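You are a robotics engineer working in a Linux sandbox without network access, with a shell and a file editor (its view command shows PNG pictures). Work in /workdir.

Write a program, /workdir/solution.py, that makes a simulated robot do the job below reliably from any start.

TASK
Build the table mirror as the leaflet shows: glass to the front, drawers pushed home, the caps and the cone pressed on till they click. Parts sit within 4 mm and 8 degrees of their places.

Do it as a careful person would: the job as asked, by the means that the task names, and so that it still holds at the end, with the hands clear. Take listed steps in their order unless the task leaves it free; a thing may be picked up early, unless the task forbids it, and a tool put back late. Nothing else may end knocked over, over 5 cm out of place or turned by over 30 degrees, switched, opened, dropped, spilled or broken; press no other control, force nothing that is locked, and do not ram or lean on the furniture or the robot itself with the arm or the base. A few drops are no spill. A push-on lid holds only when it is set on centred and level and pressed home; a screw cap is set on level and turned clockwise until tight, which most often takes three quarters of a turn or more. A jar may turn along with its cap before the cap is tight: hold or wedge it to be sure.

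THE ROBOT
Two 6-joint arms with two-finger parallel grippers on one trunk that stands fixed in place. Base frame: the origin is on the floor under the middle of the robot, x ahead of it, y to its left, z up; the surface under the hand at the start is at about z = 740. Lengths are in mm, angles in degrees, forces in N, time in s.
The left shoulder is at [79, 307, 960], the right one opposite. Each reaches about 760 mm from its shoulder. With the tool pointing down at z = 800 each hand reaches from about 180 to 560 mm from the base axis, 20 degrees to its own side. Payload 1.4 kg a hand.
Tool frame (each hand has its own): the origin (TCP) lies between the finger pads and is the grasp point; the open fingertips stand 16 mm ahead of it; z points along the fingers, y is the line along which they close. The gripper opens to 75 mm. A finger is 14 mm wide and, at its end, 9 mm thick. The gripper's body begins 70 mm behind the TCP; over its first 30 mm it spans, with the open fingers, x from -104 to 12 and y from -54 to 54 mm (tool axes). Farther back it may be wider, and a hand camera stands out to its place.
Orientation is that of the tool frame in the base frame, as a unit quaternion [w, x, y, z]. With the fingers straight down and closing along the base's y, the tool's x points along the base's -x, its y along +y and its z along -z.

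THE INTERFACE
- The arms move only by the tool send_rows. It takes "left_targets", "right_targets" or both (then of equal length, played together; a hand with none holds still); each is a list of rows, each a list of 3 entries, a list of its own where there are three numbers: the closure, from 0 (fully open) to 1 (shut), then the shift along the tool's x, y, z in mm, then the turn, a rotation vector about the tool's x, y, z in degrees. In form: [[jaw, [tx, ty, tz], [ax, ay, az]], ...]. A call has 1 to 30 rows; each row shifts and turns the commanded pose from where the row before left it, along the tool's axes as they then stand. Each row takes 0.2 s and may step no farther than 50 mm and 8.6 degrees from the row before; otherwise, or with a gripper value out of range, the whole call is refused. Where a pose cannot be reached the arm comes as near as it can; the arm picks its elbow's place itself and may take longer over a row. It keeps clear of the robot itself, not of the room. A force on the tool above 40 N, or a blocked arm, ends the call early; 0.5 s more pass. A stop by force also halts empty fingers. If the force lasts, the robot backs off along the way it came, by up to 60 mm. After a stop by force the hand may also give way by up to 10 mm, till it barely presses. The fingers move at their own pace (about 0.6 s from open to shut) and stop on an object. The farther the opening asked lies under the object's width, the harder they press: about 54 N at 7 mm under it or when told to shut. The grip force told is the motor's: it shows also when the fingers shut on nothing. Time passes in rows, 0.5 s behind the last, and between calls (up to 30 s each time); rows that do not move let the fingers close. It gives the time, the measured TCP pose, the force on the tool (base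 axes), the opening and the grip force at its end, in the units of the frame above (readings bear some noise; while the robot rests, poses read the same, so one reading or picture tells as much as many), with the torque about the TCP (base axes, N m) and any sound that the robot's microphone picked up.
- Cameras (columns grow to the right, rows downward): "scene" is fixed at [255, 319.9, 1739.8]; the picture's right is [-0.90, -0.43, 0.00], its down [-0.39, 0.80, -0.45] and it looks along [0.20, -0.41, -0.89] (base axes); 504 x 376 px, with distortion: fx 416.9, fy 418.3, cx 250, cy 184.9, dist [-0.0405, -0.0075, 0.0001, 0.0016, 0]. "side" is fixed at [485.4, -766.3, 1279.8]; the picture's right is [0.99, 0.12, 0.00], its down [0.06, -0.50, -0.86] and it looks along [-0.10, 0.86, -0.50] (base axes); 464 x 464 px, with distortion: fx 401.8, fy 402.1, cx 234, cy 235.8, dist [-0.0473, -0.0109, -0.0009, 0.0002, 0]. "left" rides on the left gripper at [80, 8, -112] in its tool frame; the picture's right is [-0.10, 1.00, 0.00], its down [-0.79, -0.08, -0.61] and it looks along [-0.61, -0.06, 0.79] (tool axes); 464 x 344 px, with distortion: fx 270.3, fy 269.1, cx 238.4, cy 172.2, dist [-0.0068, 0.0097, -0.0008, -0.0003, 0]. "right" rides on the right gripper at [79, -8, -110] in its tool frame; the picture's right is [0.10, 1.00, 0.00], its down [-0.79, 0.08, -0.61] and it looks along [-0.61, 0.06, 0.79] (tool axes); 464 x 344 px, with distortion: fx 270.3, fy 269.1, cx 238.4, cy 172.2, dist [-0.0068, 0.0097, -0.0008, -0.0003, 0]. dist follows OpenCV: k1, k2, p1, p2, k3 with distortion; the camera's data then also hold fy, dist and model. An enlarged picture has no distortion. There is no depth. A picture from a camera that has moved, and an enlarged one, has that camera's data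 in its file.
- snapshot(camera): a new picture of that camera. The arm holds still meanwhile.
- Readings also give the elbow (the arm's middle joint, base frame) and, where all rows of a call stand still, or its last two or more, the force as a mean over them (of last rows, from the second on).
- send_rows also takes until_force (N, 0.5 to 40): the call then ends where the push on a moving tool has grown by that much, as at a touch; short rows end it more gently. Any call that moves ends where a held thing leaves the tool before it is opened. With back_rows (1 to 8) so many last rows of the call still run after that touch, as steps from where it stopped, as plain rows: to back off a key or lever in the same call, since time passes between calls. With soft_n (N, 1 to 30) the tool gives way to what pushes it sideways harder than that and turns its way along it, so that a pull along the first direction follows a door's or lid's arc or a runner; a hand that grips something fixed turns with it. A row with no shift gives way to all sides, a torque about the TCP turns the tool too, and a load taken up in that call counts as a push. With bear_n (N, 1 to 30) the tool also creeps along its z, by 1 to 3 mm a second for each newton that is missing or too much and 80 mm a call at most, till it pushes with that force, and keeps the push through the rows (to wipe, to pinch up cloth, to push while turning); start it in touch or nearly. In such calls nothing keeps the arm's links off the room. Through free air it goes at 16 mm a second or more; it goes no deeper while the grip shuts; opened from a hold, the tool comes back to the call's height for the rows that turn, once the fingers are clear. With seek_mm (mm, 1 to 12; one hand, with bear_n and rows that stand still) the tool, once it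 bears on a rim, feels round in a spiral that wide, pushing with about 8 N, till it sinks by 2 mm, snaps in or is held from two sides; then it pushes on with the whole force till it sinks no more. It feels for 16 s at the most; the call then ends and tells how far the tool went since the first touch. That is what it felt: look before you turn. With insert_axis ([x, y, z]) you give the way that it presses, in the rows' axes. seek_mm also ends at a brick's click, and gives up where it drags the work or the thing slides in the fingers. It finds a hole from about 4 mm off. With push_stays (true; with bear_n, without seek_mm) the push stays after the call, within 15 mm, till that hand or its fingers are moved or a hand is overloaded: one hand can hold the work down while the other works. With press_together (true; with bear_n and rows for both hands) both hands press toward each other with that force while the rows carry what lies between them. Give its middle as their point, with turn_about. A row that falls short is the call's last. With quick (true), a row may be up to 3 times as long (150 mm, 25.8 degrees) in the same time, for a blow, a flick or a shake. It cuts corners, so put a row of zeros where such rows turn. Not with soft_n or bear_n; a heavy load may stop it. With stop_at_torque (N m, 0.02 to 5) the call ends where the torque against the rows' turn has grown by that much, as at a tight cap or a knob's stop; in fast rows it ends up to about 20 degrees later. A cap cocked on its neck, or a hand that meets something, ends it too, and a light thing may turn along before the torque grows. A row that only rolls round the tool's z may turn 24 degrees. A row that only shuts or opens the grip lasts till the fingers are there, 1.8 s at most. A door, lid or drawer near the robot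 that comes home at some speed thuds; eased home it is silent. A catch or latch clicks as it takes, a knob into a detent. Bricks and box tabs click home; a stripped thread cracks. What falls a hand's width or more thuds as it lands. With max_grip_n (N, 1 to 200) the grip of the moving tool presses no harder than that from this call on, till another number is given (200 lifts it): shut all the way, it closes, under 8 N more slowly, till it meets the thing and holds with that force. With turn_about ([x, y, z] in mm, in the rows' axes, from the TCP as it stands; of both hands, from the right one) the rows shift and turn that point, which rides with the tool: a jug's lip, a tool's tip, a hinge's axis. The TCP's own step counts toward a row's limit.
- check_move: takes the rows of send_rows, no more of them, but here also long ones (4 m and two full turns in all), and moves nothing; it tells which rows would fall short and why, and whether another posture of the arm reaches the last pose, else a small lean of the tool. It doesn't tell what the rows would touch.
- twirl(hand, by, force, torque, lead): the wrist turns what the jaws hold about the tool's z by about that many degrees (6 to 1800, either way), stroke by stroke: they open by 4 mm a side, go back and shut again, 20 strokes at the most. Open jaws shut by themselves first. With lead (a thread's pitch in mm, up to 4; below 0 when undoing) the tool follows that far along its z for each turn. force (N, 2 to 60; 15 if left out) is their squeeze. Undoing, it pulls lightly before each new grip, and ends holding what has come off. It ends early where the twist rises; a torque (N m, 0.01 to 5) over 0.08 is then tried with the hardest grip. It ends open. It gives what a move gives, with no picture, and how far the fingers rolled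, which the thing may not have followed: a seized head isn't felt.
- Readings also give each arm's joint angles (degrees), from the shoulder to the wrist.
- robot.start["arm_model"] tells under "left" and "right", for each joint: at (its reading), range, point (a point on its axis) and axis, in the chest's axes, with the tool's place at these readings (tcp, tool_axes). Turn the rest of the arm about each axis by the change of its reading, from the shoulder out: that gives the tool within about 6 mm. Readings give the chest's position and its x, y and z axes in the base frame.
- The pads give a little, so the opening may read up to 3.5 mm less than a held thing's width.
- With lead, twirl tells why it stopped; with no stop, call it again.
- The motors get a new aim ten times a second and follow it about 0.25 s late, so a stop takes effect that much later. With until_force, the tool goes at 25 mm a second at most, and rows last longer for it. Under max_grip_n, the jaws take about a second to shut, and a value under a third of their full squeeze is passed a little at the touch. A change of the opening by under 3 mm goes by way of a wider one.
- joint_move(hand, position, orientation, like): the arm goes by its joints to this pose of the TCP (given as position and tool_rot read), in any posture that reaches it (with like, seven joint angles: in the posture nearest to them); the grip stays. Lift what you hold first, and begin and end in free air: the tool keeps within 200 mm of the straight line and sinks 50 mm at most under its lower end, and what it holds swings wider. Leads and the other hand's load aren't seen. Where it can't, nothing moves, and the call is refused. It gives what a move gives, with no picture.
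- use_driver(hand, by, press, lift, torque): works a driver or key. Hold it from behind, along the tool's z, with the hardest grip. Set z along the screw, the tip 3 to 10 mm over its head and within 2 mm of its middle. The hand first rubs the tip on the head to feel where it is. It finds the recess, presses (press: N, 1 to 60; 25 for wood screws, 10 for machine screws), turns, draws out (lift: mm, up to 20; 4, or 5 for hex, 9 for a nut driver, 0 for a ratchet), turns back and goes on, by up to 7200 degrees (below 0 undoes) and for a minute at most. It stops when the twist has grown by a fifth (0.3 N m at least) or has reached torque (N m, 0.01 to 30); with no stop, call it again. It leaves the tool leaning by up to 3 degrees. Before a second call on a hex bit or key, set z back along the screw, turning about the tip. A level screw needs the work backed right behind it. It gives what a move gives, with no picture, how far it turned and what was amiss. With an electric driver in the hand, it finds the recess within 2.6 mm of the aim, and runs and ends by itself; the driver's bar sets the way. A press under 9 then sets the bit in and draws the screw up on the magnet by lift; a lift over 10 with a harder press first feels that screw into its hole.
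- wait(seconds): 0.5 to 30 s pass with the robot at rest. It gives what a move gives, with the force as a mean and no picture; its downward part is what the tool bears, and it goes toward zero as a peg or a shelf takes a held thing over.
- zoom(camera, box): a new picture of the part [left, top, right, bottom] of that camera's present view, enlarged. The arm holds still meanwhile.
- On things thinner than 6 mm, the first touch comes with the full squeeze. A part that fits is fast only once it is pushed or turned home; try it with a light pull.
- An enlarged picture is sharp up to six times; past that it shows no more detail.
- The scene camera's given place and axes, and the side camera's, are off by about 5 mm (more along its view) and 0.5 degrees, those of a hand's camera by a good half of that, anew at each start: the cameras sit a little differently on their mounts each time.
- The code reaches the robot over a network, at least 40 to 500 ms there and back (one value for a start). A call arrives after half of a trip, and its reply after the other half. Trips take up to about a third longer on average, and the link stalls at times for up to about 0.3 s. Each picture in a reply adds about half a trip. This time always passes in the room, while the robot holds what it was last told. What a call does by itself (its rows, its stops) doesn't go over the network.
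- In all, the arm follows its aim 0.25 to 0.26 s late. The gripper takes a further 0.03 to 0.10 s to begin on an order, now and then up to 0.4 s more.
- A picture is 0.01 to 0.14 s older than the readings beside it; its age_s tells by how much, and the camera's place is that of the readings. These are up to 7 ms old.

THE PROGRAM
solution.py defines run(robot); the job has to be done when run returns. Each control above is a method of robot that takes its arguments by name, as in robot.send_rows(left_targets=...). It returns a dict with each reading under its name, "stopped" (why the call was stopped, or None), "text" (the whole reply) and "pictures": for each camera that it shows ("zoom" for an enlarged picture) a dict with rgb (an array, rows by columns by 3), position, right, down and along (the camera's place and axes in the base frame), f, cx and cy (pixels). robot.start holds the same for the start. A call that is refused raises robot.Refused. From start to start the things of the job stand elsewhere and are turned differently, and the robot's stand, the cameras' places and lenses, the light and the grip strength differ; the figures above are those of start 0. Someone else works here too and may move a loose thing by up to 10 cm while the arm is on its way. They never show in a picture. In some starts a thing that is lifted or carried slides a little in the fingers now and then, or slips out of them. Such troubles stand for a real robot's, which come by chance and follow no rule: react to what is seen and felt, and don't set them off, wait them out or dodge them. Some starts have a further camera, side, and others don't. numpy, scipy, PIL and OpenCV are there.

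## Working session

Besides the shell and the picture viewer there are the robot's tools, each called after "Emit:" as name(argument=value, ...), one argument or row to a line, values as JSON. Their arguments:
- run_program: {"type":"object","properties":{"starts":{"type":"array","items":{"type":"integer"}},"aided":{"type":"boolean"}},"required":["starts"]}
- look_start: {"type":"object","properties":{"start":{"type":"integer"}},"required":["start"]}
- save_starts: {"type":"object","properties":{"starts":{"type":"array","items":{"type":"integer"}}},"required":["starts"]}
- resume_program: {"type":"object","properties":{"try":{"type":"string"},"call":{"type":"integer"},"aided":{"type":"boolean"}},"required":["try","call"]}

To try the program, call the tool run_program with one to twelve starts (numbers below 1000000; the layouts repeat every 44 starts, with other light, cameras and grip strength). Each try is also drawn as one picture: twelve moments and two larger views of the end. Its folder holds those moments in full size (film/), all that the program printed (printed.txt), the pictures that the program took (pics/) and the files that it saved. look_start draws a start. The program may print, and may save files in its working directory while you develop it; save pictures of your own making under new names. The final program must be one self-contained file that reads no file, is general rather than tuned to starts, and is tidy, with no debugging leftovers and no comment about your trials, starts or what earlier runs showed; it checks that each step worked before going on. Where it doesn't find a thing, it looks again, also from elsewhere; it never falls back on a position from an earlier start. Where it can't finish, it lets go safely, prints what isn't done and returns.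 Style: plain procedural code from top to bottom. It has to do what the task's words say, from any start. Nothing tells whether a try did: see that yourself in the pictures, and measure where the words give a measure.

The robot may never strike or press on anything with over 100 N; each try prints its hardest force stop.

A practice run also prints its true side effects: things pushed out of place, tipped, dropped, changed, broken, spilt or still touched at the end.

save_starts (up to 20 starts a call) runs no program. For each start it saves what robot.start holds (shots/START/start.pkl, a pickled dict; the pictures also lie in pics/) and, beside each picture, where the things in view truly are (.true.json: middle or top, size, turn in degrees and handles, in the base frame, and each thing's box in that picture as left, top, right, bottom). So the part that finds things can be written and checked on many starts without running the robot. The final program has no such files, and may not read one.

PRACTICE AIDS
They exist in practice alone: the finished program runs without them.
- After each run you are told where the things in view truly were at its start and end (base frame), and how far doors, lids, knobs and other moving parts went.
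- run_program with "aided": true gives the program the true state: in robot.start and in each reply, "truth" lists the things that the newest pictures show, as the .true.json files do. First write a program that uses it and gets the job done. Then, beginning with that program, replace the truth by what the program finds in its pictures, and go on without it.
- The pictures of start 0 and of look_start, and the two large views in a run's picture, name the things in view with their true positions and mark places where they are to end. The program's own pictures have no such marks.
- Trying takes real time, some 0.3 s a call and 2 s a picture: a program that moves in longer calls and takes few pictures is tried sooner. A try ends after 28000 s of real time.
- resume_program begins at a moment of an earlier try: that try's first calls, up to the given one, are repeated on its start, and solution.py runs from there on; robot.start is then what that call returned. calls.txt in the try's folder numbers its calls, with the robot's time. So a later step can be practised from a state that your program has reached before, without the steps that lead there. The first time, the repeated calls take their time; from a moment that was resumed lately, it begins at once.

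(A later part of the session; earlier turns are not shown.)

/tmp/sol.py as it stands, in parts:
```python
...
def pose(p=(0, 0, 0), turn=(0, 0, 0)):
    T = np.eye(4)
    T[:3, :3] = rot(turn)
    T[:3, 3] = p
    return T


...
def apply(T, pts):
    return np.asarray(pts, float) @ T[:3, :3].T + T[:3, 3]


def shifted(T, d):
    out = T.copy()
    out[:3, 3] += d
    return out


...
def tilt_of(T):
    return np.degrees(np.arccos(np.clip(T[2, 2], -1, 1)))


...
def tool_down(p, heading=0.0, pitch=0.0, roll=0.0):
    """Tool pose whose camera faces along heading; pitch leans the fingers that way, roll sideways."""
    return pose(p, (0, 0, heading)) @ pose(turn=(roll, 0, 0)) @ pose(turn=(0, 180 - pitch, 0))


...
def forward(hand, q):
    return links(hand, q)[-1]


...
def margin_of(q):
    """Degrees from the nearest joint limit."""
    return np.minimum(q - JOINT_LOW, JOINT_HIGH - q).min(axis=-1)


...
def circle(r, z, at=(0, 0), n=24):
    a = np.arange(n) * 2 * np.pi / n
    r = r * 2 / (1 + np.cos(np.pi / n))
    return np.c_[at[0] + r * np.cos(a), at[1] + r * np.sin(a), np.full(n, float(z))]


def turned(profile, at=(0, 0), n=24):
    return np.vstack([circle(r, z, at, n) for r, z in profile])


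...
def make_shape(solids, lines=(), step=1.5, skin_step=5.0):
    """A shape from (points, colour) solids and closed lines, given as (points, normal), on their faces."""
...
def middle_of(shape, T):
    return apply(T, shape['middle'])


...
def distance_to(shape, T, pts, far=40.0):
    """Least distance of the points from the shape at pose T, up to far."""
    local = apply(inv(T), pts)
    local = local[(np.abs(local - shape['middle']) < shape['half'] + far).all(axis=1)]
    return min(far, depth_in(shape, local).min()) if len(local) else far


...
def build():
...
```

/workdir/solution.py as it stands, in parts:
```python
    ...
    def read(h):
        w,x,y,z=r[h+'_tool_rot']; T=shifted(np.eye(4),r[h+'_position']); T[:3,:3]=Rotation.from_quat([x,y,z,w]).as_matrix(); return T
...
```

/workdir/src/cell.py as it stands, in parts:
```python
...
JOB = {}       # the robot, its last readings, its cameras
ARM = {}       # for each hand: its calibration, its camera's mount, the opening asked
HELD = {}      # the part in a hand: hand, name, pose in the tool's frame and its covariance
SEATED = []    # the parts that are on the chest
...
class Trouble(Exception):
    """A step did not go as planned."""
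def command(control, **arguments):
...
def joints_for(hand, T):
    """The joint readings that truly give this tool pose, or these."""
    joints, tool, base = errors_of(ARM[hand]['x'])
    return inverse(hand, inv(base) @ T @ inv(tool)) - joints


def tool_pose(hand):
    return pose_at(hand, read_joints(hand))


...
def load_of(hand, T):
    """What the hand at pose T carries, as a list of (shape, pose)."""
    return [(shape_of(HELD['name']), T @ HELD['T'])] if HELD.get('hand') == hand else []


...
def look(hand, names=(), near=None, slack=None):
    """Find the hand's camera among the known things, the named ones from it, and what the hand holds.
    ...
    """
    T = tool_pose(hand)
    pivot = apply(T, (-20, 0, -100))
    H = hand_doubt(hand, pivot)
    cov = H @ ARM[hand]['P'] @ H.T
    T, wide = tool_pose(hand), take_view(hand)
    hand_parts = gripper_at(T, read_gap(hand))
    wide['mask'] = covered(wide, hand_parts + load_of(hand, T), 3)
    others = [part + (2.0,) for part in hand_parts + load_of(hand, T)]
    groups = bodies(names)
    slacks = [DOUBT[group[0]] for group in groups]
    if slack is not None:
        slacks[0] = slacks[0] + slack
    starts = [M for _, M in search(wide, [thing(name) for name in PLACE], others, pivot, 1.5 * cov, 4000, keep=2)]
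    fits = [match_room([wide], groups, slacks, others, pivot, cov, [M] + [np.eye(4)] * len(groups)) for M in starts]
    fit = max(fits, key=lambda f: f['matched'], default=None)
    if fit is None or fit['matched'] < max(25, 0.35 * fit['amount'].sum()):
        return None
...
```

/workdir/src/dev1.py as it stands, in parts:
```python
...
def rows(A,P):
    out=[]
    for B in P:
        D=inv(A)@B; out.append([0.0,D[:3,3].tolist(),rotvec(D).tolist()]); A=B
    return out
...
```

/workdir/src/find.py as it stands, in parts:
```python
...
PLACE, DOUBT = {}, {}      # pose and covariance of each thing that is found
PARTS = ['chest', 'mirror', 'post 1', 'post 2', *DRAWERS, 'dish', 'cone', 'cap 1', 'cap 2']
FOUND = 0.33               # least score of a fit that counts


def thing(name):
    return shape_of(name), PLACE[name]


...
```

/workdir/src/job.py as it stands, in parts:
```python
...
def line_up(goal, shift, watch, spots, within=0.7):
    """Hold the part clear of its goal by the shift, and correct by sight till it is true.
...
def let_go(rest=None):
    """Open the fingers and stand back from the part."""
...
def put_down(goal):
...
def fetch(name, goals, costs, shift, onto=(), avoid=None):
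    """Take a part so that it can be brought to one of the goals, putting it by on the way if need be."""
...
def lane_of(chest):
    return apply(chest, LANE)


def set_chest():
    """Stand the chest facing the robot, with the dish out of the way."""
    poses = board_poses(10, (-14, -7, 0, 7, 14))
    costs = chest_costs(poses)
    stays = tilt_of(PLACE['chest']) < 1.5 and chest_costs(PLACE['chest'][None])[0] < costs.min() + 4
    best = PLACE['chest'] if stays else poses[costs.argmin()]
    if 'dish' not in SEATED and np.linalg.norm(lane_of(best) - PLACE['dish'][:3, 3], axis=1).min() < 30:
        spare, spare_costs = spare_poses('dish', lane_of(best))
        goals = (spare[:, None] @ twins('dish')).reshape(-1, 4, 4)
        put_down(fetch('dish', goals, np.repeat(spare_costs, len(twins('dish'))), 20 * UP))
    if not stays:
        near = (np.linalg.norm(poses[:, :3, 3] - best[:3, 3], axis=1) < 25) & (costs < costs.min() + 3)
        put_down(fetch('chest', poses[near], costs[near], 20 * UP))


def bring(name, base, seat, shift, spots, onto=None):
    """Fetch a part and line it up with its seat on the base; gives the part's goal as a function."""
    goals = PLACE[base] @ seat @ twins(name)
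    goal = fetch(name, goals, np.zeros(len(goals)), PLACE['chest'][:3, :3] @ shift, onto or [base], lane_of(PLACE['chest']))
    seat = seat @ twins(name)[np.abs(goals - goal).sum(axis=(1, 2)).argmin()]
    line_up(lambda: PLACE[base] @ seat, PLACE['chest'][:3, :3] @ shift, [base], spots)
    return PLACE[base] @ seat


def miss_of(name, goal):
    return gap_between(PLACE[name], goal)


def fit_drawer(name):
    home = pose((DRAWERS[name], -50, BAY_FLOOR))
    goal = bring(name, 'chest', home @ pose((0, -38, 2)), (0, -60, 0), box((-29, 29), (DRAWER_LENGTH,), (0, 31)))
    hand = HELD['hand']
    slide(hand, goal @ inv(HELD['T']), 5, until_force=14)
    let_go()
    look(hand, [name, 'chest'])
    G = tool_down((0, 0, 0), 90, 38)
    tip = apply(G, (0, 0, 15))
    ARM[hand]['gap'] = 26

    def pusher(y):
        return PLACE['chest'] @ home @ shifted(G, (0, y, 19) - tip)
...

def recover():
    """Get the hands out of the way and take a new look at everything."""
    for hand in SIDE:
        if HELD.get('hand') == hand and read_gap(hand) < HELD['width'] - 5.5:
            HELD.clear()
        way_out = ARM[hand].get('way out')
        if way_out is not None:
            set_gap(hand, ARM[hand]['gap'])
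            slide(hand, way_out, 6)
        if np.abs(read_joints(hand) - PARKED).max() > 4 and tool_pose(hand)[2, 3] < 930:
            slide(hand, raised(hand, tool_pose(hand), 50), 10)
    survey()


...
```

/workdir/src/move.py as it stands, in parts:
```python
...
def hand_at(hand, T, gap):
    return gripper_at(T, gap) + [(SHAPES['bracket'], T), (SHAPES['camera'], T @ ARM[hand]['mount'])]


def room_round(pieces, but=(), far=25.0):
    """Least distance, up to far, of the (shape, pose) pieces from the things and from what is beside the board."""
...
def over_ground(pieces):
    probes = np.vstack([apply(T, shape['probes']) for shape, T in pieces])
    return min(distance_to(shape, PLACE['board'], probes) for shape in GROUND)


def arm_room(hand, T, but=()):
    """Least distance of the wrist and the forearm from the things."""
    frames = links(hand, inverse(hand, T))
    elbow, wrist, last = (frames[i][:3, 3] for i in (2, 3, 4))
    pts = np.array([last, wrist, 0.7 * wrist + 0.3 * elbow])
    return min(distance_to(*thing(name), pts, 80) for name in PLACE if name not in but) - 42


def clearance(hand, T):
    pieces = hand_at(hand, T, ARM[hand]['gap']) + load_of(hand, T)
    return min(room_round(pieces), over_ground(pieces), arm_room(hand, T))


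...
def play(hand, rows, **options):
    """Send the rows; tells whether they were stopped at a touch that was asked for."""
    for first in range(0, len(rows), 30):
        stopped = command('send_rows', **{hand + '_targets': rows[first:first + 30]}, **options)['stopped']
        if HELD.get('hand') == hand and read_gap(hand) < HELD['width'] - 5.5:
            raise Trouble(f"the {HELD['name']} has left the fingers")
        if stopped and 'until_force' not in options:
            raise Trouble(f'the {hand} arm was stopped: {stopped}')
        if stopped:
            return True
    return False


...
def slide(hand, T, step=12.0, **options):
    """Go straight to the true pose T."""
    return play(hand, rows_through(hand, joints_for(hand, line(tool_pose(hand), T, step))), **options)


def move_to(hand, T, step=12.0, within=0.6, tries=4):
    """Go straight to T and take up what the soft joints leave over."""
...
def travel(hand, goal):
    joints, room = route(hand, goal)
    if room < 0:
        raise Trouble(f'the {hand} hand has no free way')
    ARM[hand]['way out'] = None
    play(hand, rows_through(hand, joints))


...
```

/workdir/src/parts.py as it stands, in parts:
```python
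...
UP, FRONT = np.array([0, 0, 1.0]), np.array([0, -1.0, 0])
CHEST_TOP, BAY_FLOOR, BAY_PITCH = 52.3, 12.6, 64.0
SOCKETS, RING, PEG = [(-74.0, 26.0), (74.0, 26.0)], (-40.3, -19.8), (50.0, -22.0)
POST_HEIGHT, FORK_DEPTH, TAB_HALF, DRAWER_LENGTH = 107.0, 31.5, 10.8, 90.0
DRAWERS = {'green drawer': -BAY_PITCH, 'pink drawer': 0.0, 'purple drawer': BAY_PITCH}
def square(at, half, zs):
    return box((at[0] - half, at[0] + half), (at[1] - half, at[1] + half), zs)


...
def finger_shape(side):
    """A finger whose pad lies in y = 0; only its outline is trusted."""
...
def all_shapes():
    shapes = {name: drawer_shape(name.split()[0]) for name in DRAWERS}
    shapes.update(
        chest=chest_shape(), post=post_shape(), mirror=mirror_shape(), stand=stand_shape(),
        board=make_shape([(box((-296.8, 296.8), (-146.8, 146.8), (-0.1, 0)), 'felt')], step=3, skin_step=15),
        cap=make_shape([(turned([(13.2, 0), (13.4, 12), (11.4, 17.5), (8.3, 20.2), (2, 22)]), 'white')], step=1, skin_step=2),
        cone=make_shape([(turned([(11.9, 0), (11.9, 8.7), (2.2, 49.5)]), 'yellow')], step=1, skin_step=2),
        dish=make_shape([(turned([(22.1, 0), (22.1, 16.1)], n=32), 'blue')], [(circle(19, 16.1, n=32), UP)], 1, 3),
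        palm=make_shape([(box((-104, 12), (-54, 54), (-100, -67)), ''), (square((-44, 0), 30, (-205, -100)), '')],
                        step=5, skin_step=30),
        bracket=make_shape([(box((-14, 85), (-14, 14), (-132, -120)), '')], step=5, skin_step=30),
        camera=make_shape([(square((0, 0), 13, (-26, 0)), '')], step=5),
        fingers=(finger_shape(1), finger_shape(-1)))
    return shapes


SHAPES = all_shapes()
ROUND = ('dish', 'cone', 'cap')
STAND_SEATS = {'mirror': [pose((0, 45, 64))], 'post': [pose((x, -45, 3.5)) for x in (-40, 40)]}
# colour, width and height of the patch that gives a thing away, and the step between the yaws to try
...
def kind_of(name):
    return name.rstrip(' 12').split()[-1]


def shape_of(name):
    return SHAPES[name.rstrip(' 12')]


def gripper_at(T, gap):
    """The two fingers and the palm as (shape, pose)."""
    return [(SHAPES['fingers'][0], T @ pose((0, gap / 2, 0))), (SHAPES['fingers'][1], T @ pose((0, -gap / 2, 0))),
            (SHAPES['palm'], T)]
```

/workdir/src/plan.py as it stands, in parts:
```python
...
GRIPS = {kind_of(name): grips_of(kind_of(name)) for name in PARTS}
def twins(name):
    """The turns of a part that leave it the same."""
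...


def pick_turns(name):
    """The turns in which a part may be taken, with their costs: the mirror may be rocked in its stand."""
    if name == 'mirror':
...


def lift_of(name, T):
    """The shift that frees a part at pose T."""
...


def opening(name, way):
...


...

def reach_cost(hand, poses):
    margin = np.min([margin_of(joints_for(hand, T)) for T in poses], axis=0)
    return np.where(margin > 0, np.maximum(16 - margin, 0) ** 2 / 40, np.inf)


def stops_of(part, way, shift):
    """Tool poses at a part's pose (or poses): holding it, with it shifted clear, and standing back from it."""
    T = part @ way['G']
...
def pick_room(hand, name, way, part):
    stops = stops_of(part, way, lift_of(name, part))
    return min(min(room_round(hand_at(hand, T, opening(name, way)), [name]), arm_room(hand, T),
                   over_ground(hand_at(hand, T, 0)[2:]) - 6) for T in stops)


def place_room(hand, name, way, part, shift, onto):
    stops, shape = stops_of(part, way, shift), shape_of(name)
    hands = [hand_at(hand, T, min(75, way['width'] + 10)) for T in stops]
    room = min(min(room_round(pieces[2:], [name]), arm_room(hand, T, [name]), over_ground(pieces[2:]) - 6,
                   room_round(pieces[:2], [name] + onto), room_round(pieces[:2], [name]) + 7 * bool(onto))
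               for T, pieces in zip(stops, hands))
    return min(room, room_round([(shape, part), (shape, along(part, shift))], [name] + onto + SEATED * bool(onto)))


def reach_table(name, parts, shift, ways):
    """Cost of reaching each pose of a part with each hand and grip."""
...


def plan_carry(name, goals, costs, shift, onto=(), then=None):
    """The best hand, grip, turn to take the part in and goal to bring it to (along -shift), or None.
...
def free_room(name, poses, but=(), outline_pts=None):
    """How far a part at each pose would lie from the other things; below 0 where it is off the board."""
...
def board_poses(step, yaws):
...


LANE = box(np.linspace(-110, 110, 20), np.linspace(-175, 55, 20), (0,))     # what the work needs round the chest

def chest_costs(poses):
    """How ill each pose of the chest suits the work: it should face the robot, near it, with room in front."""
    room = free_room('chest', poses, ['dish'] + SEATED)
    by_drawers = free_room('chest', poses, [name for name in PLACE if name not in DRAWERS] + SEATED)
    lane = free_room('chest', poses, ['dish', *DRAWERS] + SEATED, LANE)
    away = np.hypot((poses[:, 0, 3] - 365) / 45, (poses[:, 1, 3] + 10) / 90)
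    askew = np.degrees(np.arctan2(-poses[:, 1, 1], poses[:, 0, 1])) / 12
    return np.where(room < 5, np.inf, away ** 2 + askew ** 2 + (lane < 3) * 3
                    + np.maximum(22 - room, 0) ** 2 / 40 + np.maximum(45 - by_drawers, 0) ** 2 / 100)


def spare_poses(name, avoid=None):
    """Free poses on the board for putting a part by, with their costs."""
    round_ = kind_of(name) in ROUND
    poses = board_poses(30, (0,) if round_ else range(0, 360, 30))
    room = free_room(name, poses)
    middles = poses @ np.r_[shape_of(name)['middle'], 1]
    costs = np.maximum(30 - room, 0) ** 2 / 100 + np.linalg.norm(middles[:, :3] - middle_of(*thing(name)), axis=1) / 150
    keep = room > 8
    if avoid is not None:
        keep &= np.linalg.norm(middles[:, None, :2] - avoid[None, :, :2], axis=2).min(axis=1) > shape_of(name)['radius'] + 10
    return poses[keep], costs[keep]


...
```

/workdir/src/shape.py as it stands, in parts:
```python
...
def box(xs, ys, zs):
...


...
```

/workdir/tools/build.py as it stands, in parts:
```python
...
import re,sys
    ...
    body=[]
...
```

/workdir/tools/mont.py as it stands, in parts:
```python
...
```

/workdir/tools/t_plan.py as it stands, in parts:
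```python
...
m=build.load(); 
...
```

Emit:
run_program(
  starts=[4],
  aided=true,
)

```text
start 4: the program ran to its end; ended at 6 s after 27 calls; force stops 0; side effects: none; picture: runs/011_start4/film.png
truly, at the start (base frame, mm): cream drawer chest middle [440.0, 40.0, 785.0], turned -146.0 degrees; green mini drawer middle [351.0, 298.0, 765.0], turned -90.0 degrees; pink mini drawer middle [498.0, 299.0, 765.0], turned -90.0 degrees; purple mini drawer middle [352.0, 208.0, 765.0], turned -90.0 degrees; gold mirror post middle [436.0, -122.0, 805.0], turned -90.0 degrees; gold mirror post middle [437.0, -202.0, 805.0], turned -90.0 degrees; round pink mirror middle [527.0, -161.0, 812.0], turned -90.0 degrees; blue earring dish middle [584.0, 226.0, 753.0], turned -10.0 degrees; white post cap middle [336.0, -98.0, 759.0], turned -90.0 degrees; white post cap middle [336.0, -139.0, 759.0], turned -172.0 degrees; yellow ring cone middle [355.0, -217.0, 773.0], turned -93.0 degrees; green felt board middle [425.0, 43.0, 744.0], turned -90.0 degrees; folded lilac t-shirt middle [469.0, -484.0, 769.0], turned -89.0 degrees; folded lilac t-shirt middle [486.0, -479.0, 749.0], turned -91.0 degrees; wooden parts stand middle [482.0, -161.0, 781.0], turned -90.0 degrees
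truly, at the end (base frame, mm): cream drawer chest middle [440.0, 40.0, 785.0], turned -146.0 degrees; green mini drawer middle [351.0, 298.0, 765.0], turned -90.0 degrees; pink mini drawer middle [498.0, 299.0, 765.0], turned -90.0 degrees; purple mini drawer middle [352.0, 208.0, 765.0], turned -90.0 degrees; gold mirror post middle [436.0, -122.0, 805.0], turned -90.0 degrees; gold mirror post middle [437.0, -202.0, 805.0], turned -90.0 degrees; round pink mirror middle [527.0, -161.0, 812.0], turned -90.0 degrees; blue earring dish middle [584.0, 226.0, 753.0], turned -10.0 degrees; white post cap middle [336.0, -98.0, 759.0], turned -90.0 degrees; white post cap middle [336.0, -139.0, 759.0], turned -172.0 degrees; yellow ring cone middle [355.0, -217.0, 773.0], turned -93.0 degrees; green felt board middle [425.0, 43.0, 744.0], turned -90.0 degrees; folded lilac t-shirt middle [469.0, -484.0, 769.0], turned -89.0 degrees; folded lilac t-shirt middle [486.0, -479.0, 749.0], turned -91.0 degrees; wooden parts stand middle [482.0, -161.0, 781.0], turned -90.0 degrees
```

```bash
cd /workdir && cat runs/011_start4/probe.txt
```

```text
down 0 0 [145. 100. 861.] [225.  92. 749.] robot's body 5.0
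down 0 0 [170. 100. 861.] [250.  92. 749.] robot's body 5.0
down 0 0 [180. 100. 849.] [260.  92. 737.] robot's body 5.0
down 0 30 [145. 100. 864.] [270.  92. 807.] robot's body 6.0
down 0 30 [170. 100. 864.] [295.  92. 807.] robot's body 4.0
down 0 30 [180. 100. 861.] [305.  92. 804.] robot's body 3.0
down -45 35 [145. 100. 867.] [231.   3. 821.] robot's body 4.0
down -45 35 [170. 100. 867.] [256.   3. 821.] robot's body 3.0
down -45 35 [180. 100. 861.] [266.   3. 815.] robot's body 5.0
low 0 45 [154. 100. 740.] [290.  92. 717.] robot's body 3.0
low 0 45 [148. 100. 760.] [284.  92. 737.] robot's body 4.0
base 0 5 [ 98. 200. 880.] [187. 192. 775.] robot's body 7.0
base 0 5 every row is in reach
base 0 5 [114. 240. 880.] [203. 232. 775.] robot's body 4.0
base 0 5 [118. 240. 930.] [207. 232. 825.] robot's body 4.0
base 0 5 [118. 270. 880.] [207. 262. 775.] robot's body 5.0
base 0 5 [138. 270. 930.] [227. 262. 825.] robot's body 5.0
base 0 5 [122. 300. 880.] [211. 292. 775.] robot's body 4.0
base 0 5 [142. 300. 930.] [231. 292. 825.] robot's body 6.0
base 0 5 [118. 340. 880.] [207. 332. 775.] robot's body 7.0
base 0 5 [130. 340. 930.] [219. 332. 825.] robot's body 6.0
base 0 5 [106. 380. 880.] [195. 372. 775.] robot's body 5.0
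base 0 5 every row is in reach
other -20 20 [ 340. -100.  930.] [ 444. -146.  852.] this posture 63.0
other -20 20 [ 340. -150.  930.] [ 444. -196.  852.] this posture 126.0
other -20 20 left hand would fall short: ro
```

```bash
cd /workdir
cat tools/t_plan.py; sed -n 1,41p tools/dv.py
```

```text
"""dry run of the planning on true layouts"""
import sys; sys.path.insert(0,'/workdir/tools')
import build, time, numpy as np
from dv import full_truth
m=build.load(); 
def setup(s):
    for st in (m.JOB,m.ARM,m.HELD,m.SEATED,m.PLACE,m.DOUBT): st.clear()
    m.PLACE.update(full_truth(s)); m.note_elbow_room()
    for h,y in (('left',8),('right',-8)):
        M=m.pose((80,y,-112),(0,-37.6,0))@m.pose(turn=(0,0,90))
        m.ARM[h]={'x':np.zeros(24),'mount':M,'gap':75,'tuned':True}
    Q.update(left=m.PARKED,right=m.PARKED)
Q={}; OUT=[]
m.read_joints=lambda h:Q[h]
def travel(hand,goal):
    j,room=m.route(hand,goal); Q[hand]=j[-1]
    if room<0: OUT.append(f'NOWAY({room:.0f})')
def take(name,plan):
    h,way=plan['hand'],plan['way']; part=m.PLACE[name]@plan['turn']; st=m.stops_of(part,way,m.lift_of(name,part))
    m.ARM[h]['gap']=m.opening(name,way); travel(h,st[2]); Q[h]=m.joints_for(h,st[1])
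    m.HELD.update(hand=h,name=name,T=m.inv(way['G']),width=way['width']); m.PLACE.pop(name)
    OUT.append(f"{name[:4]}:{h[0].upper()}p{np.degrees(np.arccos(-way['G'][2,2])):.0f}"+(f"l{m.tilt_of(plan['turn']):.0f}" if name=='mirror' else '')+f"c{plan['cost']:.0f}")
def drop(goal,shift):
    h=m.HELD['hand']; travel(h,m.shifted(goal,shift)@m.inv(m.HELD['T'])); m.PLACE[m.HELD['name']]=goal
    Q[h]=m.joints_for(h,goal@m.inv(m.HELD['T'])@m.pose((0,0,-m.BACK))); m.ARM[h]['gap']=min(75,m.HELD['width']+10); m.HELD.clear()
def put_down(goal):
    if m.HELD['name']=='chest': OUT.append(f'@({goal[0,3]:.0f},{goal[1,3]:.0f},{m.yaw_of(goal):.0f})')
    drop(goal,20*m.UP)
m.travel=travel; m.take=take; m.put_down=put_down; m.survey=lambda:None
m.line_up=lambda goal,shift,*a,**k: drop(goal(),shift+6*m.unit(shift))
def fit_on_top(name,base,seat,height,spots,press,onto=None):
    m.bring(name,base,seat,(0,0,height),spots,onto); m.SEATED.append(name)
def fit_drawer(name):
    home=m.pose((m.DRAWERS[name],-50,m.BAY_FLOOR)); m.bring(name,'chest',home@m.pose((0,-38,2)),(0,-60,0),None); m.PLACE[name]=m.PLACE['chest']@home; m.SEATED.append(name)
m.fit_on_top=fit_on_top; m.fit_drawer=fit_drawer
for s in map(int,sys.argv[1:]):
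    setup(s); OUT.clear(); t=time.time()
    try: m.build()
    except m.Trouble as e: OUT.append('TROUBLE '+str(e))
    print(s,' '.join(OUT),f'{time.time()-t:.0f}s',flush=True)
import sys,pickle,json,glob,time; sys.path.insert(0,'/workdir/src'); sys.path.insert(0,'/workdir/tools')
from see import *
from kin import *
from parts import *
from mont import mont
np.set_printoptions(precision=2,suppress=True,linewidth=200)
def draw(view,things,others=(),scale=1.5,col=(0,255,255),im=None,text=None):
    if im is None: im=cv2.resize(view['rgb'][...,::-1],None,fx=scale,fy=scale,interpolation=cv2.INTER_CUBIC).copy()
    if things:
        pts,way,w,o=outline(view,things,others,spacing=4)
        for p in project(view,pts)[0]:
            q=(p+0.5)*scale-0.5
            cv2.circle(im,(int(q[0]*16),int(q[1]*16)),10,col,-1,cv2.LINE_AA,4)
    if text: cv2.putText(im,text,(3,14),0,0.45,(255,255,255),1)
    return im
def truth_world(things):
    W={};n={'post':0,'cap':0}
    for t in things:
        nm=t['name']; c=np.array(t['centre'])
        if 'yaw' not in t: continue
        T=pose(c,(0,0,t['yaw']))
        if 'chest' in nm: W['chest']=T@pose((0,0,-37))
        elif 'drawer' in nm: W[nm.split()[0]+' drawer']=T@pose((0,-37.5,-17))
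        elif 'cap' in nm: n['cap']+=1; W[f"cap {n['cap']}"]=T@pose((0,0,-11))
        elif 'post' in nm: n['post']+=1; W[f"post {n['post']}"]=T@pose((0,0,-53.5))
        elif 'round' in nm: W['mirror']=T
        elif 'dish' in nm: W['dish']=T@pose((0,0,-8))
        elif 'cone' in nm: W['cone']=T@pose((0,0,-25))
        elif 'stand' in nm: W['stand']=T@pose((0,0,-33))
        elif 'board' in nm: W['board']=T@pose((0,0,4))
    return W
def start_truth(s):
    T={}
    for f in glob.glob(f'/workdir/shots/{s}/pics/*.true.json'):
        for t in json.load(open(f))['things']: T[(t['name'],tuple(t['centre']))]=t
    return list(T.values())
def full_truth(s):
    W=truth_world(start_truth(s))
    if 'stand' not in W: W['stand']=W['mirror']@pose((0,-45,-64))
    if 'board' not in W: W['board']=W['stand']@pose((-205,-55,0))
    return W
```

```bash
cd /workdir && python3 - <<'E'
s=open('src/parts.py').read()
s=s.replace("""        fingers=(finger_shape(1), finger_shape(-1)))""","""        fingers=(finger_shape(1), finger_shape(-1)),
        trunk=make_shape([(box((-150, 160), (-430, 430), (800, 860)), '')]
                         + [(turned([(48, 860), (48, 1010)], (60, y), 12), '') for y in (-300, 300)], step=200, skin_step=500))""")
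s=s.replace("""STAND_SEATS = """,'''SEATS = {'cone': [pose(PEG + (CHEST_TOP,))], 'dish': [pose(RING + (CHEST_TOP,))],
         'post': [pose(at + (CHEST_TOP,)) for at in SOCKETS],
         'mirror': [pose((0, SOCKETS[0][1], CHEST_TOP + POST_HEIGHT - FORK_DEPTH + TAB_HALF))],
         'cap': [pose(at + (CHEST_TOP + POST_HEIGHT - CAP_DEPTH,)) for at in SOCKETS],
         **{name: [pose((x, -50, BAY_FLOOR))] for name, x in DRAWERS.items()}}
STAND_SEATS = ''')
s=s.replace("POST_HEIGHT, FORK_DEPTH, TAB_HALF, DRAWER_LENGTH = 107.0, 31.5, 10.8, 90.0","POST_HEIGHT, FORK_DEPTH, TAB_HALF, CAP_DEPTH, DRAWER_LENGTH = 107.0, 31.5, 10.8, 9.0, 90.0")
s=s.replace('''def shape_of(name):
    return SHAPES[name.rstrip(' 12')]
''','''def shape_of(name):
    return SHAPES[name.rstrip(' 12')]


def seats_of(name):
    """Where on the chest a part belongs."""
    return SEATS[name.rstrip(' 12')]
''')
open('src/parts.py','w').write(s)

s=open('src/move.py').read()
s=s.replace('''def clearance(hand, T):
    pieces = hand_at(hand, T, ARM[hand]['gap']) + load_of(hand, T)
    return min(room_round(pieces), over_ground(pieces), arm_room(hand, T))
''','''def trunk_room(hand, T):
    """Least distance of the hand from the robot's trunk, as the hand truly lies and as the robot reads it."""
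    return min(distance_to(*TRUNK, apply(at, shape['probes'])) - spare - (13 if k < 3 else 0)
               for tool, spare in ((T, 3), (forward(hand, joints_for(hand, T)), 0))
               for k, (shape, at) in enumerate(hand_at(hand, tool, 75) + load_of(hand, tool)))


def clearance(hand, T):
    pieces = hand_at(hand, T, ARM[hand]['gap']) + load_of(hand, T)
    return min(room_round(pieces), over_ground(pieces), arm_room(hand, T), trunk_room(hand, T))
''')
s=s.replace("""        stopped = command('send_rows', **{hand + '_targets': rows[first:first + 30]}, **options)['stopped']
""","""        reply = command('send_rows', **{hand + '_targets': rows[first:first + 30]}, **options)
        stopped = reply['stopped']
        if "would meet the robot's body" in reply['text']:
            raise Trouble(f'the {hand} hand came too near the trunk')
""")
open('src/move.py','w').write(s)

s=open('src/find.py').read()
s=s.replace('''def thing(name):''','''TRUNK = (SHAPES['trunk'], np.eye(4))


def thing(name):''').replace('''# least score of a fit that counts


TRUNK''','''# least score of a fit that counts
TRUNK''')
open('src/find.py','w').write(s)

s=open('src/cell.py').read()
s=s.replace("""    others = [part + (2.0,) for part in hand_parts + load_of(hand, T)]
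""","""    others = [part + (2.0,) for part in hand_parts + load_of(hand, T)] + [TRUNK + (2.0,)]
""")
open('src/cell.py','w').write(s)

s=open('src/plan.py').read()
s=s.replace('''def reach_cost(hand, poses):
    margin = np.min([margin_of(joints_for(hand, T)) for T in poses], axis=0)
    return np.where(margin > 0, np.maximum(16 - margin, 0) ** 2 / 40, np.inf)
''','''def reach_cost(hand, poses):
    """Cost of coming near the joints' limits, or with the camera near the trunk."""
    margin = np.min([margin_of(joints_for(hand, T)) for T in poses], axis=0)
    lenses = [T[..., :3, :] @ ARM[hand]['mount'][:, 3] for T in poses]
    room = np.min([np.maximum(p[..., 0] - 192, p[..., 2] - 873) for p in lenses], axis=0)
    return np.where((margin > 0) & (room > 0), (np.maximum(16 - margin, 0) ** 2 + np.maximum(14 - room, 0) ** 2) / 40, np.inf)
''')
s=s.replace('''    return min(min(room_round(hand_at(hand, T, opening(name, way)), [name]), arm_room(hand, T),
                   over_ground''','''    return min(min(room_round(hand_at(hand, T, opening(name, way)), [name]), arm_room(hand, T), trunk_room(hand, T),
                   over_ground''')
s=s.replace('''arm_room(hand, T, [name]), over_ground(pieces[2:]) - 6,
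''','''arm_room(hand, T, [name]), trunk_room(hand, T), over_ground(pieces[2:]) - 6,
''')
a=s.index("def chest_costs"); b=s.index("def spare_poses")
s=s[:a]+'''def entry_of(name, seat):
    """Where the hand lets go of a part that goes to this seat, and the shift that has it clear of the seat."""
    if name in DRAWERS:
        return seat @ pose((0, -DRAWER_OUT, 2)), np.array([0, DRAWER_OUT - DRAWER_LENGTH - 8, 0])
    return seat, UP * {'cone': 13, 'dish': 10, 'post': 28, 'mirror': 38, 'cap': 15}[kind_of(name)]


def work_costs(chests):
    """Cost of reaching all the open seats for each pose of the chest."""
    total = 0
    for name in [name for name in PARTS[1:] if name not in SEATED and name in PLACE]:
        ways = [way for way in GRIPS[kind_of(name)] if way['seats']]
        turns, turn_costs = pick_turns(name)
        starts = PLACE[name] @ turns
        taking = (reach_table(name, starts, lift_of(name, starts), ways) + turn_costs).min(axis=2)
        if kind_of(name) not in STAND_SEATS:
            taking = np.minimum(taking, 5)
        entry, shift = entry_of(name, seats_of(name)[-name.endswith('2')])
        goals = chests[:, None] @ entry @ twins(name)[::1 + (kind_of(name) in ROUND)]
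        leaving = reach_table(name, goals, chests[:, None, :3, :3] @ shift, ways).min(axis=3)
        total = total + np.minimum((leaving + (taking + [way['cost'] for way in ways])[:, :, None]).min(axis=(0, 1)), 60)
    return total


def chest_costs(poses):
    """How ill each pose of the chest suits the work: all seats should be in easy reach, with room in front."""
    room = free_room('chest', poses, ['dish'] + SEATED)
    by_drawers = free_room('chest', poses, [name for name in PLACE if name not in DRAWERS] + SEATED)
    lane = free_room('chest', poses, ['dish', *DRAWERS] + SEATED, LANE)
    costs = np.where(room < 5, np.inf, np.maximum(22 - room, 0) ** 2 / 40 + np.maximum(45 - by_drawers, 0) ** 2 / 100
                     + (lane < 3) * 5 + (free_room('chest', poses, ['dish'] + SEATED, LANE) < 3) * 1.5 + (1 + poses[:, 1, 0]) * 3)
    chosen = np.argsort(costs)[:min(500, np.isfinite(costs).sum())]
    work = np.full(len(poses), np.inf)
    work[chosen] = work_costs(poses[chosen])
    return costs + work


'''+s[b:]
s=s.replace("""to look

""","""to look
DRAWER_OUT = 32.0     # how far a drawer still stands out when the fingers let go of it

""",1)
open('src/plan.py','w').write(s)

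s=open('src/job.py').read()
a=s.index("def set_chest"); b=s.index("def recover")
s=s[:a]+'''def set_chest():
    """Stand the chest where the work on it is easy, with the dish out of the way."""
    poses = board_poses(12, range(-60, 61, 10))
    costs = chest_costs(poses)
    stays = tilt_of(PLACE['chest']) < 1.5 and chest_costs(PLACE['chest'][None])[0] < costs.min() + 4
    best = PLACE['chest'] if stays else poses[costs.argmin()]
    if 'dish' not in SEATED and np.linalg.norm(lane_of(best) - PLACE['dish'][:3, 3], axis=1).min() < 30:
        spare, spare_costs = spare_poses('dish', lane_of(best))
        goals = (spare[:, None] @ twins('dish')).reshape(-1, 4, 4)
        put_down(fetch('dish', goals, np.repeat(spare_costs, len(twins('dish'))), 20 * UP))
    if not stays:
        near = (np.abs((poses - best)[:, :3] / (0.2, 0.2, 0.2, 25)).max(axis=(1, 2)) < 1) & (costs < costs.min() + 3)
        put_down(fetch('chest', poses[near], costs[near], 20 * UP))


def bring(name, base, seat, spots, onto=None):
    """Fetch a part and line it up with its seat on the base; gives the pose in which to let go of it."""
    entry, shift = entry_of(name, seat)
    goals = PLACE[base] @ entry @ twins(name)
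    goal = fetch(name, goals, np.zeros(len(goals)), PLACE['chest'][:3, :3] @ shift, onto or [base], lane_of(PLACE['chest']))
    entry = entry @ twins(name)[np.abs(goals - goal).sum(axis=(1, 2)).argmin()]
    line_up(lambda: PLACE[base] @ entry, PLACE['chest'][:3, :3] @ shift, [base], spots)
    return PLACE[base] @ entry


def fit_drawer(name):
    home = seats_of(name)[0]
    goal = bring(name, 'chest', home, box((-29, 29), (DRAWER_LENGTH,), (0, 31)))
    hand = HELD['hand']
    slide(hand, goal @ inv(HELD['T']), 5, until_force=14)
    let_go()
    look(hand, [name, 'chest'])
    G = tool_down((0, 0, 0), 90, 34)
    tip = apply(G, (-11, 0, 6))
    ARM[hand]['gap'] = 0

    def pusher(y):
        return PLACE['chest'] @ home @ shifted(G, (0, y - 15, 17) - tip)

    travel(hand, pusher(-DRAWER_OUT - 14))
    look(hand, [name, 'chest'])
    move_to(hand, pusher(-DRAWER_OUT - 6))
    slide(hand, pusher(-8), 5, until_force=14)
    move_to(hand, pusher(-6), 2)
    look(hand, [name, 'chest'], ())
    for y in (-2, 2, 6, 10):
        slide(hand, pusher(y), 2)
        look(hand, [name, 'chest'], ())
    slide(hand, pusher(-35))
    look(hand, [name, 'chest'])
    SEATED.append(name)


def fit_on_top(name, base, seat, spots, press, onto=None):
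    goal = bring(name, base, seat, spots, onto)
    hand = HELD['hand']
    slide(hand, shifted(goal, -1 * UP) @ inv(HELD['T']), 2.5, until_force=12)
    look(hand, [base], apply(goal, spots))
    if press:
        for _ in range(6):
            slide(hand, shifted(tool_pose(hand), -2 * UP), 2)
            if 'click' in JOB['now']['text']:
                break
        look(hand, [base], apply(goal, spots))
    let_go()
    look(hand, [name, base])
    SEATED.append(name)


def foot(radius):
    return circle(radius, 0, n=8)


def ease_of(drawer):
    entry, shift = entry_of(drawer, seats_of(drawer)[0])
    plan = plan_carry(drawer, (PLACE['chest'] @ entry)[None], 0, PLACE['chest'][:3, :3] @ shift, ['chest'])
    return plan['cost'] if plan else 1000 + np.linalg.norm(lane_of(PLACE['chest']) - middle_of(*thing(drawer)), axis=1).min()


def waiting(kind):
    return [name for name in PARTS if kind_of(name) == kind and name not in SEATED]


def vacant(kind):
    """The first seat for this kind of part that is still empty."""
    taken = [apply(inv(PLACE['chest']), PLACE[name][:3, 3])[0] for name in SEATED if kind_of(name) == kind]
    return next(seat for seat in SEATS[kind] if all(abs(x - seat[0, 3]) > 30 for x in taken))


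def nearest(names, seat):
    return min(names, key=lambda name: np.linalg.norm((PLACE[name] - PLACE['chest'] @ seat)[:2, 3]))


def next_step():
    """Do the first step of the leaflet that is still open; tells whether there was one."""
    posts = ['post 1', 'post 2']
    if not JOB.get('chest set'):
        set_chest()
        JOB['chest set'] = True
    elif waiting('drawer'):
        fit_drawer(min(waiting('drawer'), key=ease_of))
    elif waiting('cone'):
        fit_on_top('cone', 'chest', vacant('cone'), foot(12), True)
    elif waiting('dish'):
        fit_on_top('dish', 'chest', vacant('dish'), foot(22), False)
    elif waiting('post'):
        fit_on_top(nearest(waiting('post'), vacant('post')), 'chest', vacant('post'), square((0, 0), 7, (0, 22)), False)
    elif waiting('mirror'):
        fit_on_top('mirror', 'chest', vacant('mirror'), box((-80, 80), (0,), (-TAB_HALF,)), False, posts)
    elif waiting('cap'):
        post = nearest(posts, vacant('cap'))
        fit_on_top(nearest(waiting('cap'), vacant('cap')), post, pose((0, 0, POST_HEIGHT - CAP_DEPTH)), foot(13), True,
                   [post, 'mirror'])
    else:
        return False
    return True


'''+s[b:]
open('src/job.py','w').write(s)

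s=open('tools/t_plan.py').read()
a=s.index("def fit_on_top"); b=s.index("m.fit_on_top=")
s=s[:a]+'''def fit_on_top(name,base,seat,spots,press,onto=None):
    m.bring(name,base,seat,spots,onto); m.SEATED.append(name)
def fit_drawer(name):
    home=m.seats_of(name)[0]; m.bring(name,'chest',home,None); m.PLACE[name]=m.PLACE['chest']@home; m.SEATED.append(name)
'''+s[b:]
s=s.replace("try: m.build()","try:\n        while m.next_step(): pass")
s=s.replace("M=m.pose((80,y,-112),(0,-37.6,0))@m.pose(turn=(0,0,90))","M=m.pose((80,y,-112),(0,-37.6,0))@m.pose(turn=(0,0,90))")
s=s.replace("def put_down(goal):\n","def put_down(goal):\n    OUT[-1]+='>'\n")
open('tools/t_plan.py','w').write(s)
E
export OMP_NUM_THREADS=1; (python3 tools/t_plan.py 0 1 2 3 4 5 6 7 8 9 > /tmp/p1.txt 2>&1 &  python3 tools/t_plan.py 10 11 12 13 14 15 16 17 18 19 > /tmp/p2.txt 2>&1; wait); cat /tmp/p1.txt /tmp/p2.txt
```

```text
0 dish:Lp12c1> ches:Rp12c5> @(448,-86,-129) purp:Lp32c0 gree:Lp32c0 pink:Lp32c4 cone:Rp12c0 dish:Lp22c0 post:Rp24c0 post:Rp24c0 mirr:Rp30l9c2 cap :Rp37c1 cap :Rp12c0 10s
1 dish:Lp22c2> ches:Lp12c11> @(473,78,-95) pink:Lp32c0 purp:Lp15c4> purp:Lp32c3 gree:Lp15c3> gree:Lp32c3 cone:Rp12c0 dish:Lp12c0 post:Lp24c0 post:Rp24c0 mirr:Rp45l0c0 cap :Lp30c1 cap :Lp30c1 16s
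2 ches:Lp24c5> @(492,8,-93) pink:Lp32c0 purp:Lp32c3 gree:Lp32c3 cone:Rp12c0 dish:Lp44c2 post:Lp48c1 post:Rp24c0 mirr:Rp45l5c1 cap :Lp30c1 cap :Rp30c1 10s
3 ches:Lp24c14> @(415,16,-142) TROUBLE the purple drawer cannot be brought to its place 4s
4 purp:Lp26c5 pink:Lp32c3 gree:Lp26c10 cone:Rp12c0 dish:Lp30c1 post:Lp36c1 post:Rp24c0 mirr:Rp30l0c0 cap :Rp37c1 cap :Rp12c0 9s
5 dish:Lp12c1> ches:Lp12c12> @(469,45,-91) pink:Lp32c1 TROUBLE the purple drawer cannot be brought to its place 6s
6 ches:Lp12c4> @(496,41,-94) purp:Lp26c1 gree:Lp26c1 pink:Lp26c8 cone:Rp12c0 dish:Lp12c0 post:Lp36c1 post:Rp24c0 mirr:Rp45l0c1 cap :Lp30c1 cap :Rp30c1 12s
7 ches:Lp24c10> @(477,48,-90) pink:Lp32c0 purp:Lp26c12 gree:Lp15c3> gree:Rp32c3 cone:Rp12c0 dish:Lp12c0 post:Lp36c1 post:Rp24c0 mirr:Rp45l0c1 cap :Lp22c0 cap :Rp30c1 14s
8 ches:Rp12c11> @(485,-62,-89) purp:Rp26c7 gree:Lp26c7 pink:Lp15c3> pink:Lp32c3 cone:Rp12c0 dish:Lp37c1 post:Rp36c1 post:Rp24c0 mirr:Rp30l5c2 cap :Lp30c1 cap :Rp30c1 14s
9 ches:Lp12c14> @(485,-1,-91) gree:Lp26c8 purp:Lp26c9 pink:Lp0c4> pink:Lp32c3 cone:Rp12c0 dish:Lp12c0 post:Lp36c1 post:Rp24c0 mirr:Rp45l0c1 cap :Lp30c1 cap :Rp30c1 12s
10 dish:Lp12c3> ches:Lp36c11> @(473,54,-90) purp:Lp32c0 pink:Lp32c4 gree:Lp15c6> gree:Lp32c3 cone:Rp12c0 dish:Lp12c0 post:Lp48c1 post:Rp24c0 mirr:Rp45l5c1 cap :Lp22c1 cap :Lp30c1 14s
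11 ches:Lp12c9> @(502,16,28) ches:Lp12c8> @(471,-19,-92) pink:Lp32c0 gree:Lp32c3 purp:Lp32c3 cone:Rp12c0 dish:Rp30c1 post:Rp36c1 post:Rp24c0 mirr:Rp45l12c5 cap :Rp44c2 cap :Rp22c0 13s
12 ches:Rp24c10> @(475,-96,-100) pink:Lp32c0 gree:Lp32c3 purp:Lp32c3 cone:Rp12c0 dish:Lp22c0 post:Rp24c0 post:Rp24c0 mirr:Rp30l15c7 cap :Rp44c2 cap :Rp22c0 14s
13 dish:Lp12c1> ches:Rp12c18> @(411,77,-142) TROUBLE the purple drawer cannot be brought to its place 4s
14 ches:Rp24c13> @(464,-74,-119) purp:Lp32c0 gree:Lp32c0 pink:Lp15c5> pink:Lp32c3 cone:Rp12c0 dish:Lp37c1 post:Rp24c0 post:Rp24c0 mirr:Rp30l9c2 cap :Rp37c1 cap :Rp12c0 16s
15 ches:Lp12c10> @(472,86,-109) pink:Lp32c0 purp:Lp26c8 gree:Lp26c8 cone:Rp12c0 dish:Lp12c0 post:Lp24c0 post:Rp24c0 mirr:Rp45l0c0 cap :Lp22c1 cap :Rp22c0 10s
16 TROUBLE the purple drawer cannot be brought to its place 6s
17 dish:Rp12c4> ches:Lp24c4> @(428,-48,-140) purp:Lp32c0 gree:Lp32c0 pink:Lp32c3 cone:Rp12c0 dish:Rp12c0 post:Rp24c0 post:Rp24c0 mirr:Rp15l5c1 cap :Rp37c1 cap :Rp12c0 14s
18 ches:Rp12c6> @(431,-89,-139) purp:Lp32c0 gree:Lp32c0 pink:Lp32c7 cone:Rp12c0 dish:Rp37c1 post:Rp24c0 post:Rp24c0 mirr:Rp15l5c2 cap :Rp37c1 cap :Rp12c0 10s
19 ches:Rp12c18> @(469,28,-90) TROUBLE the purple drawer cannot be brought to its place 3s
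```

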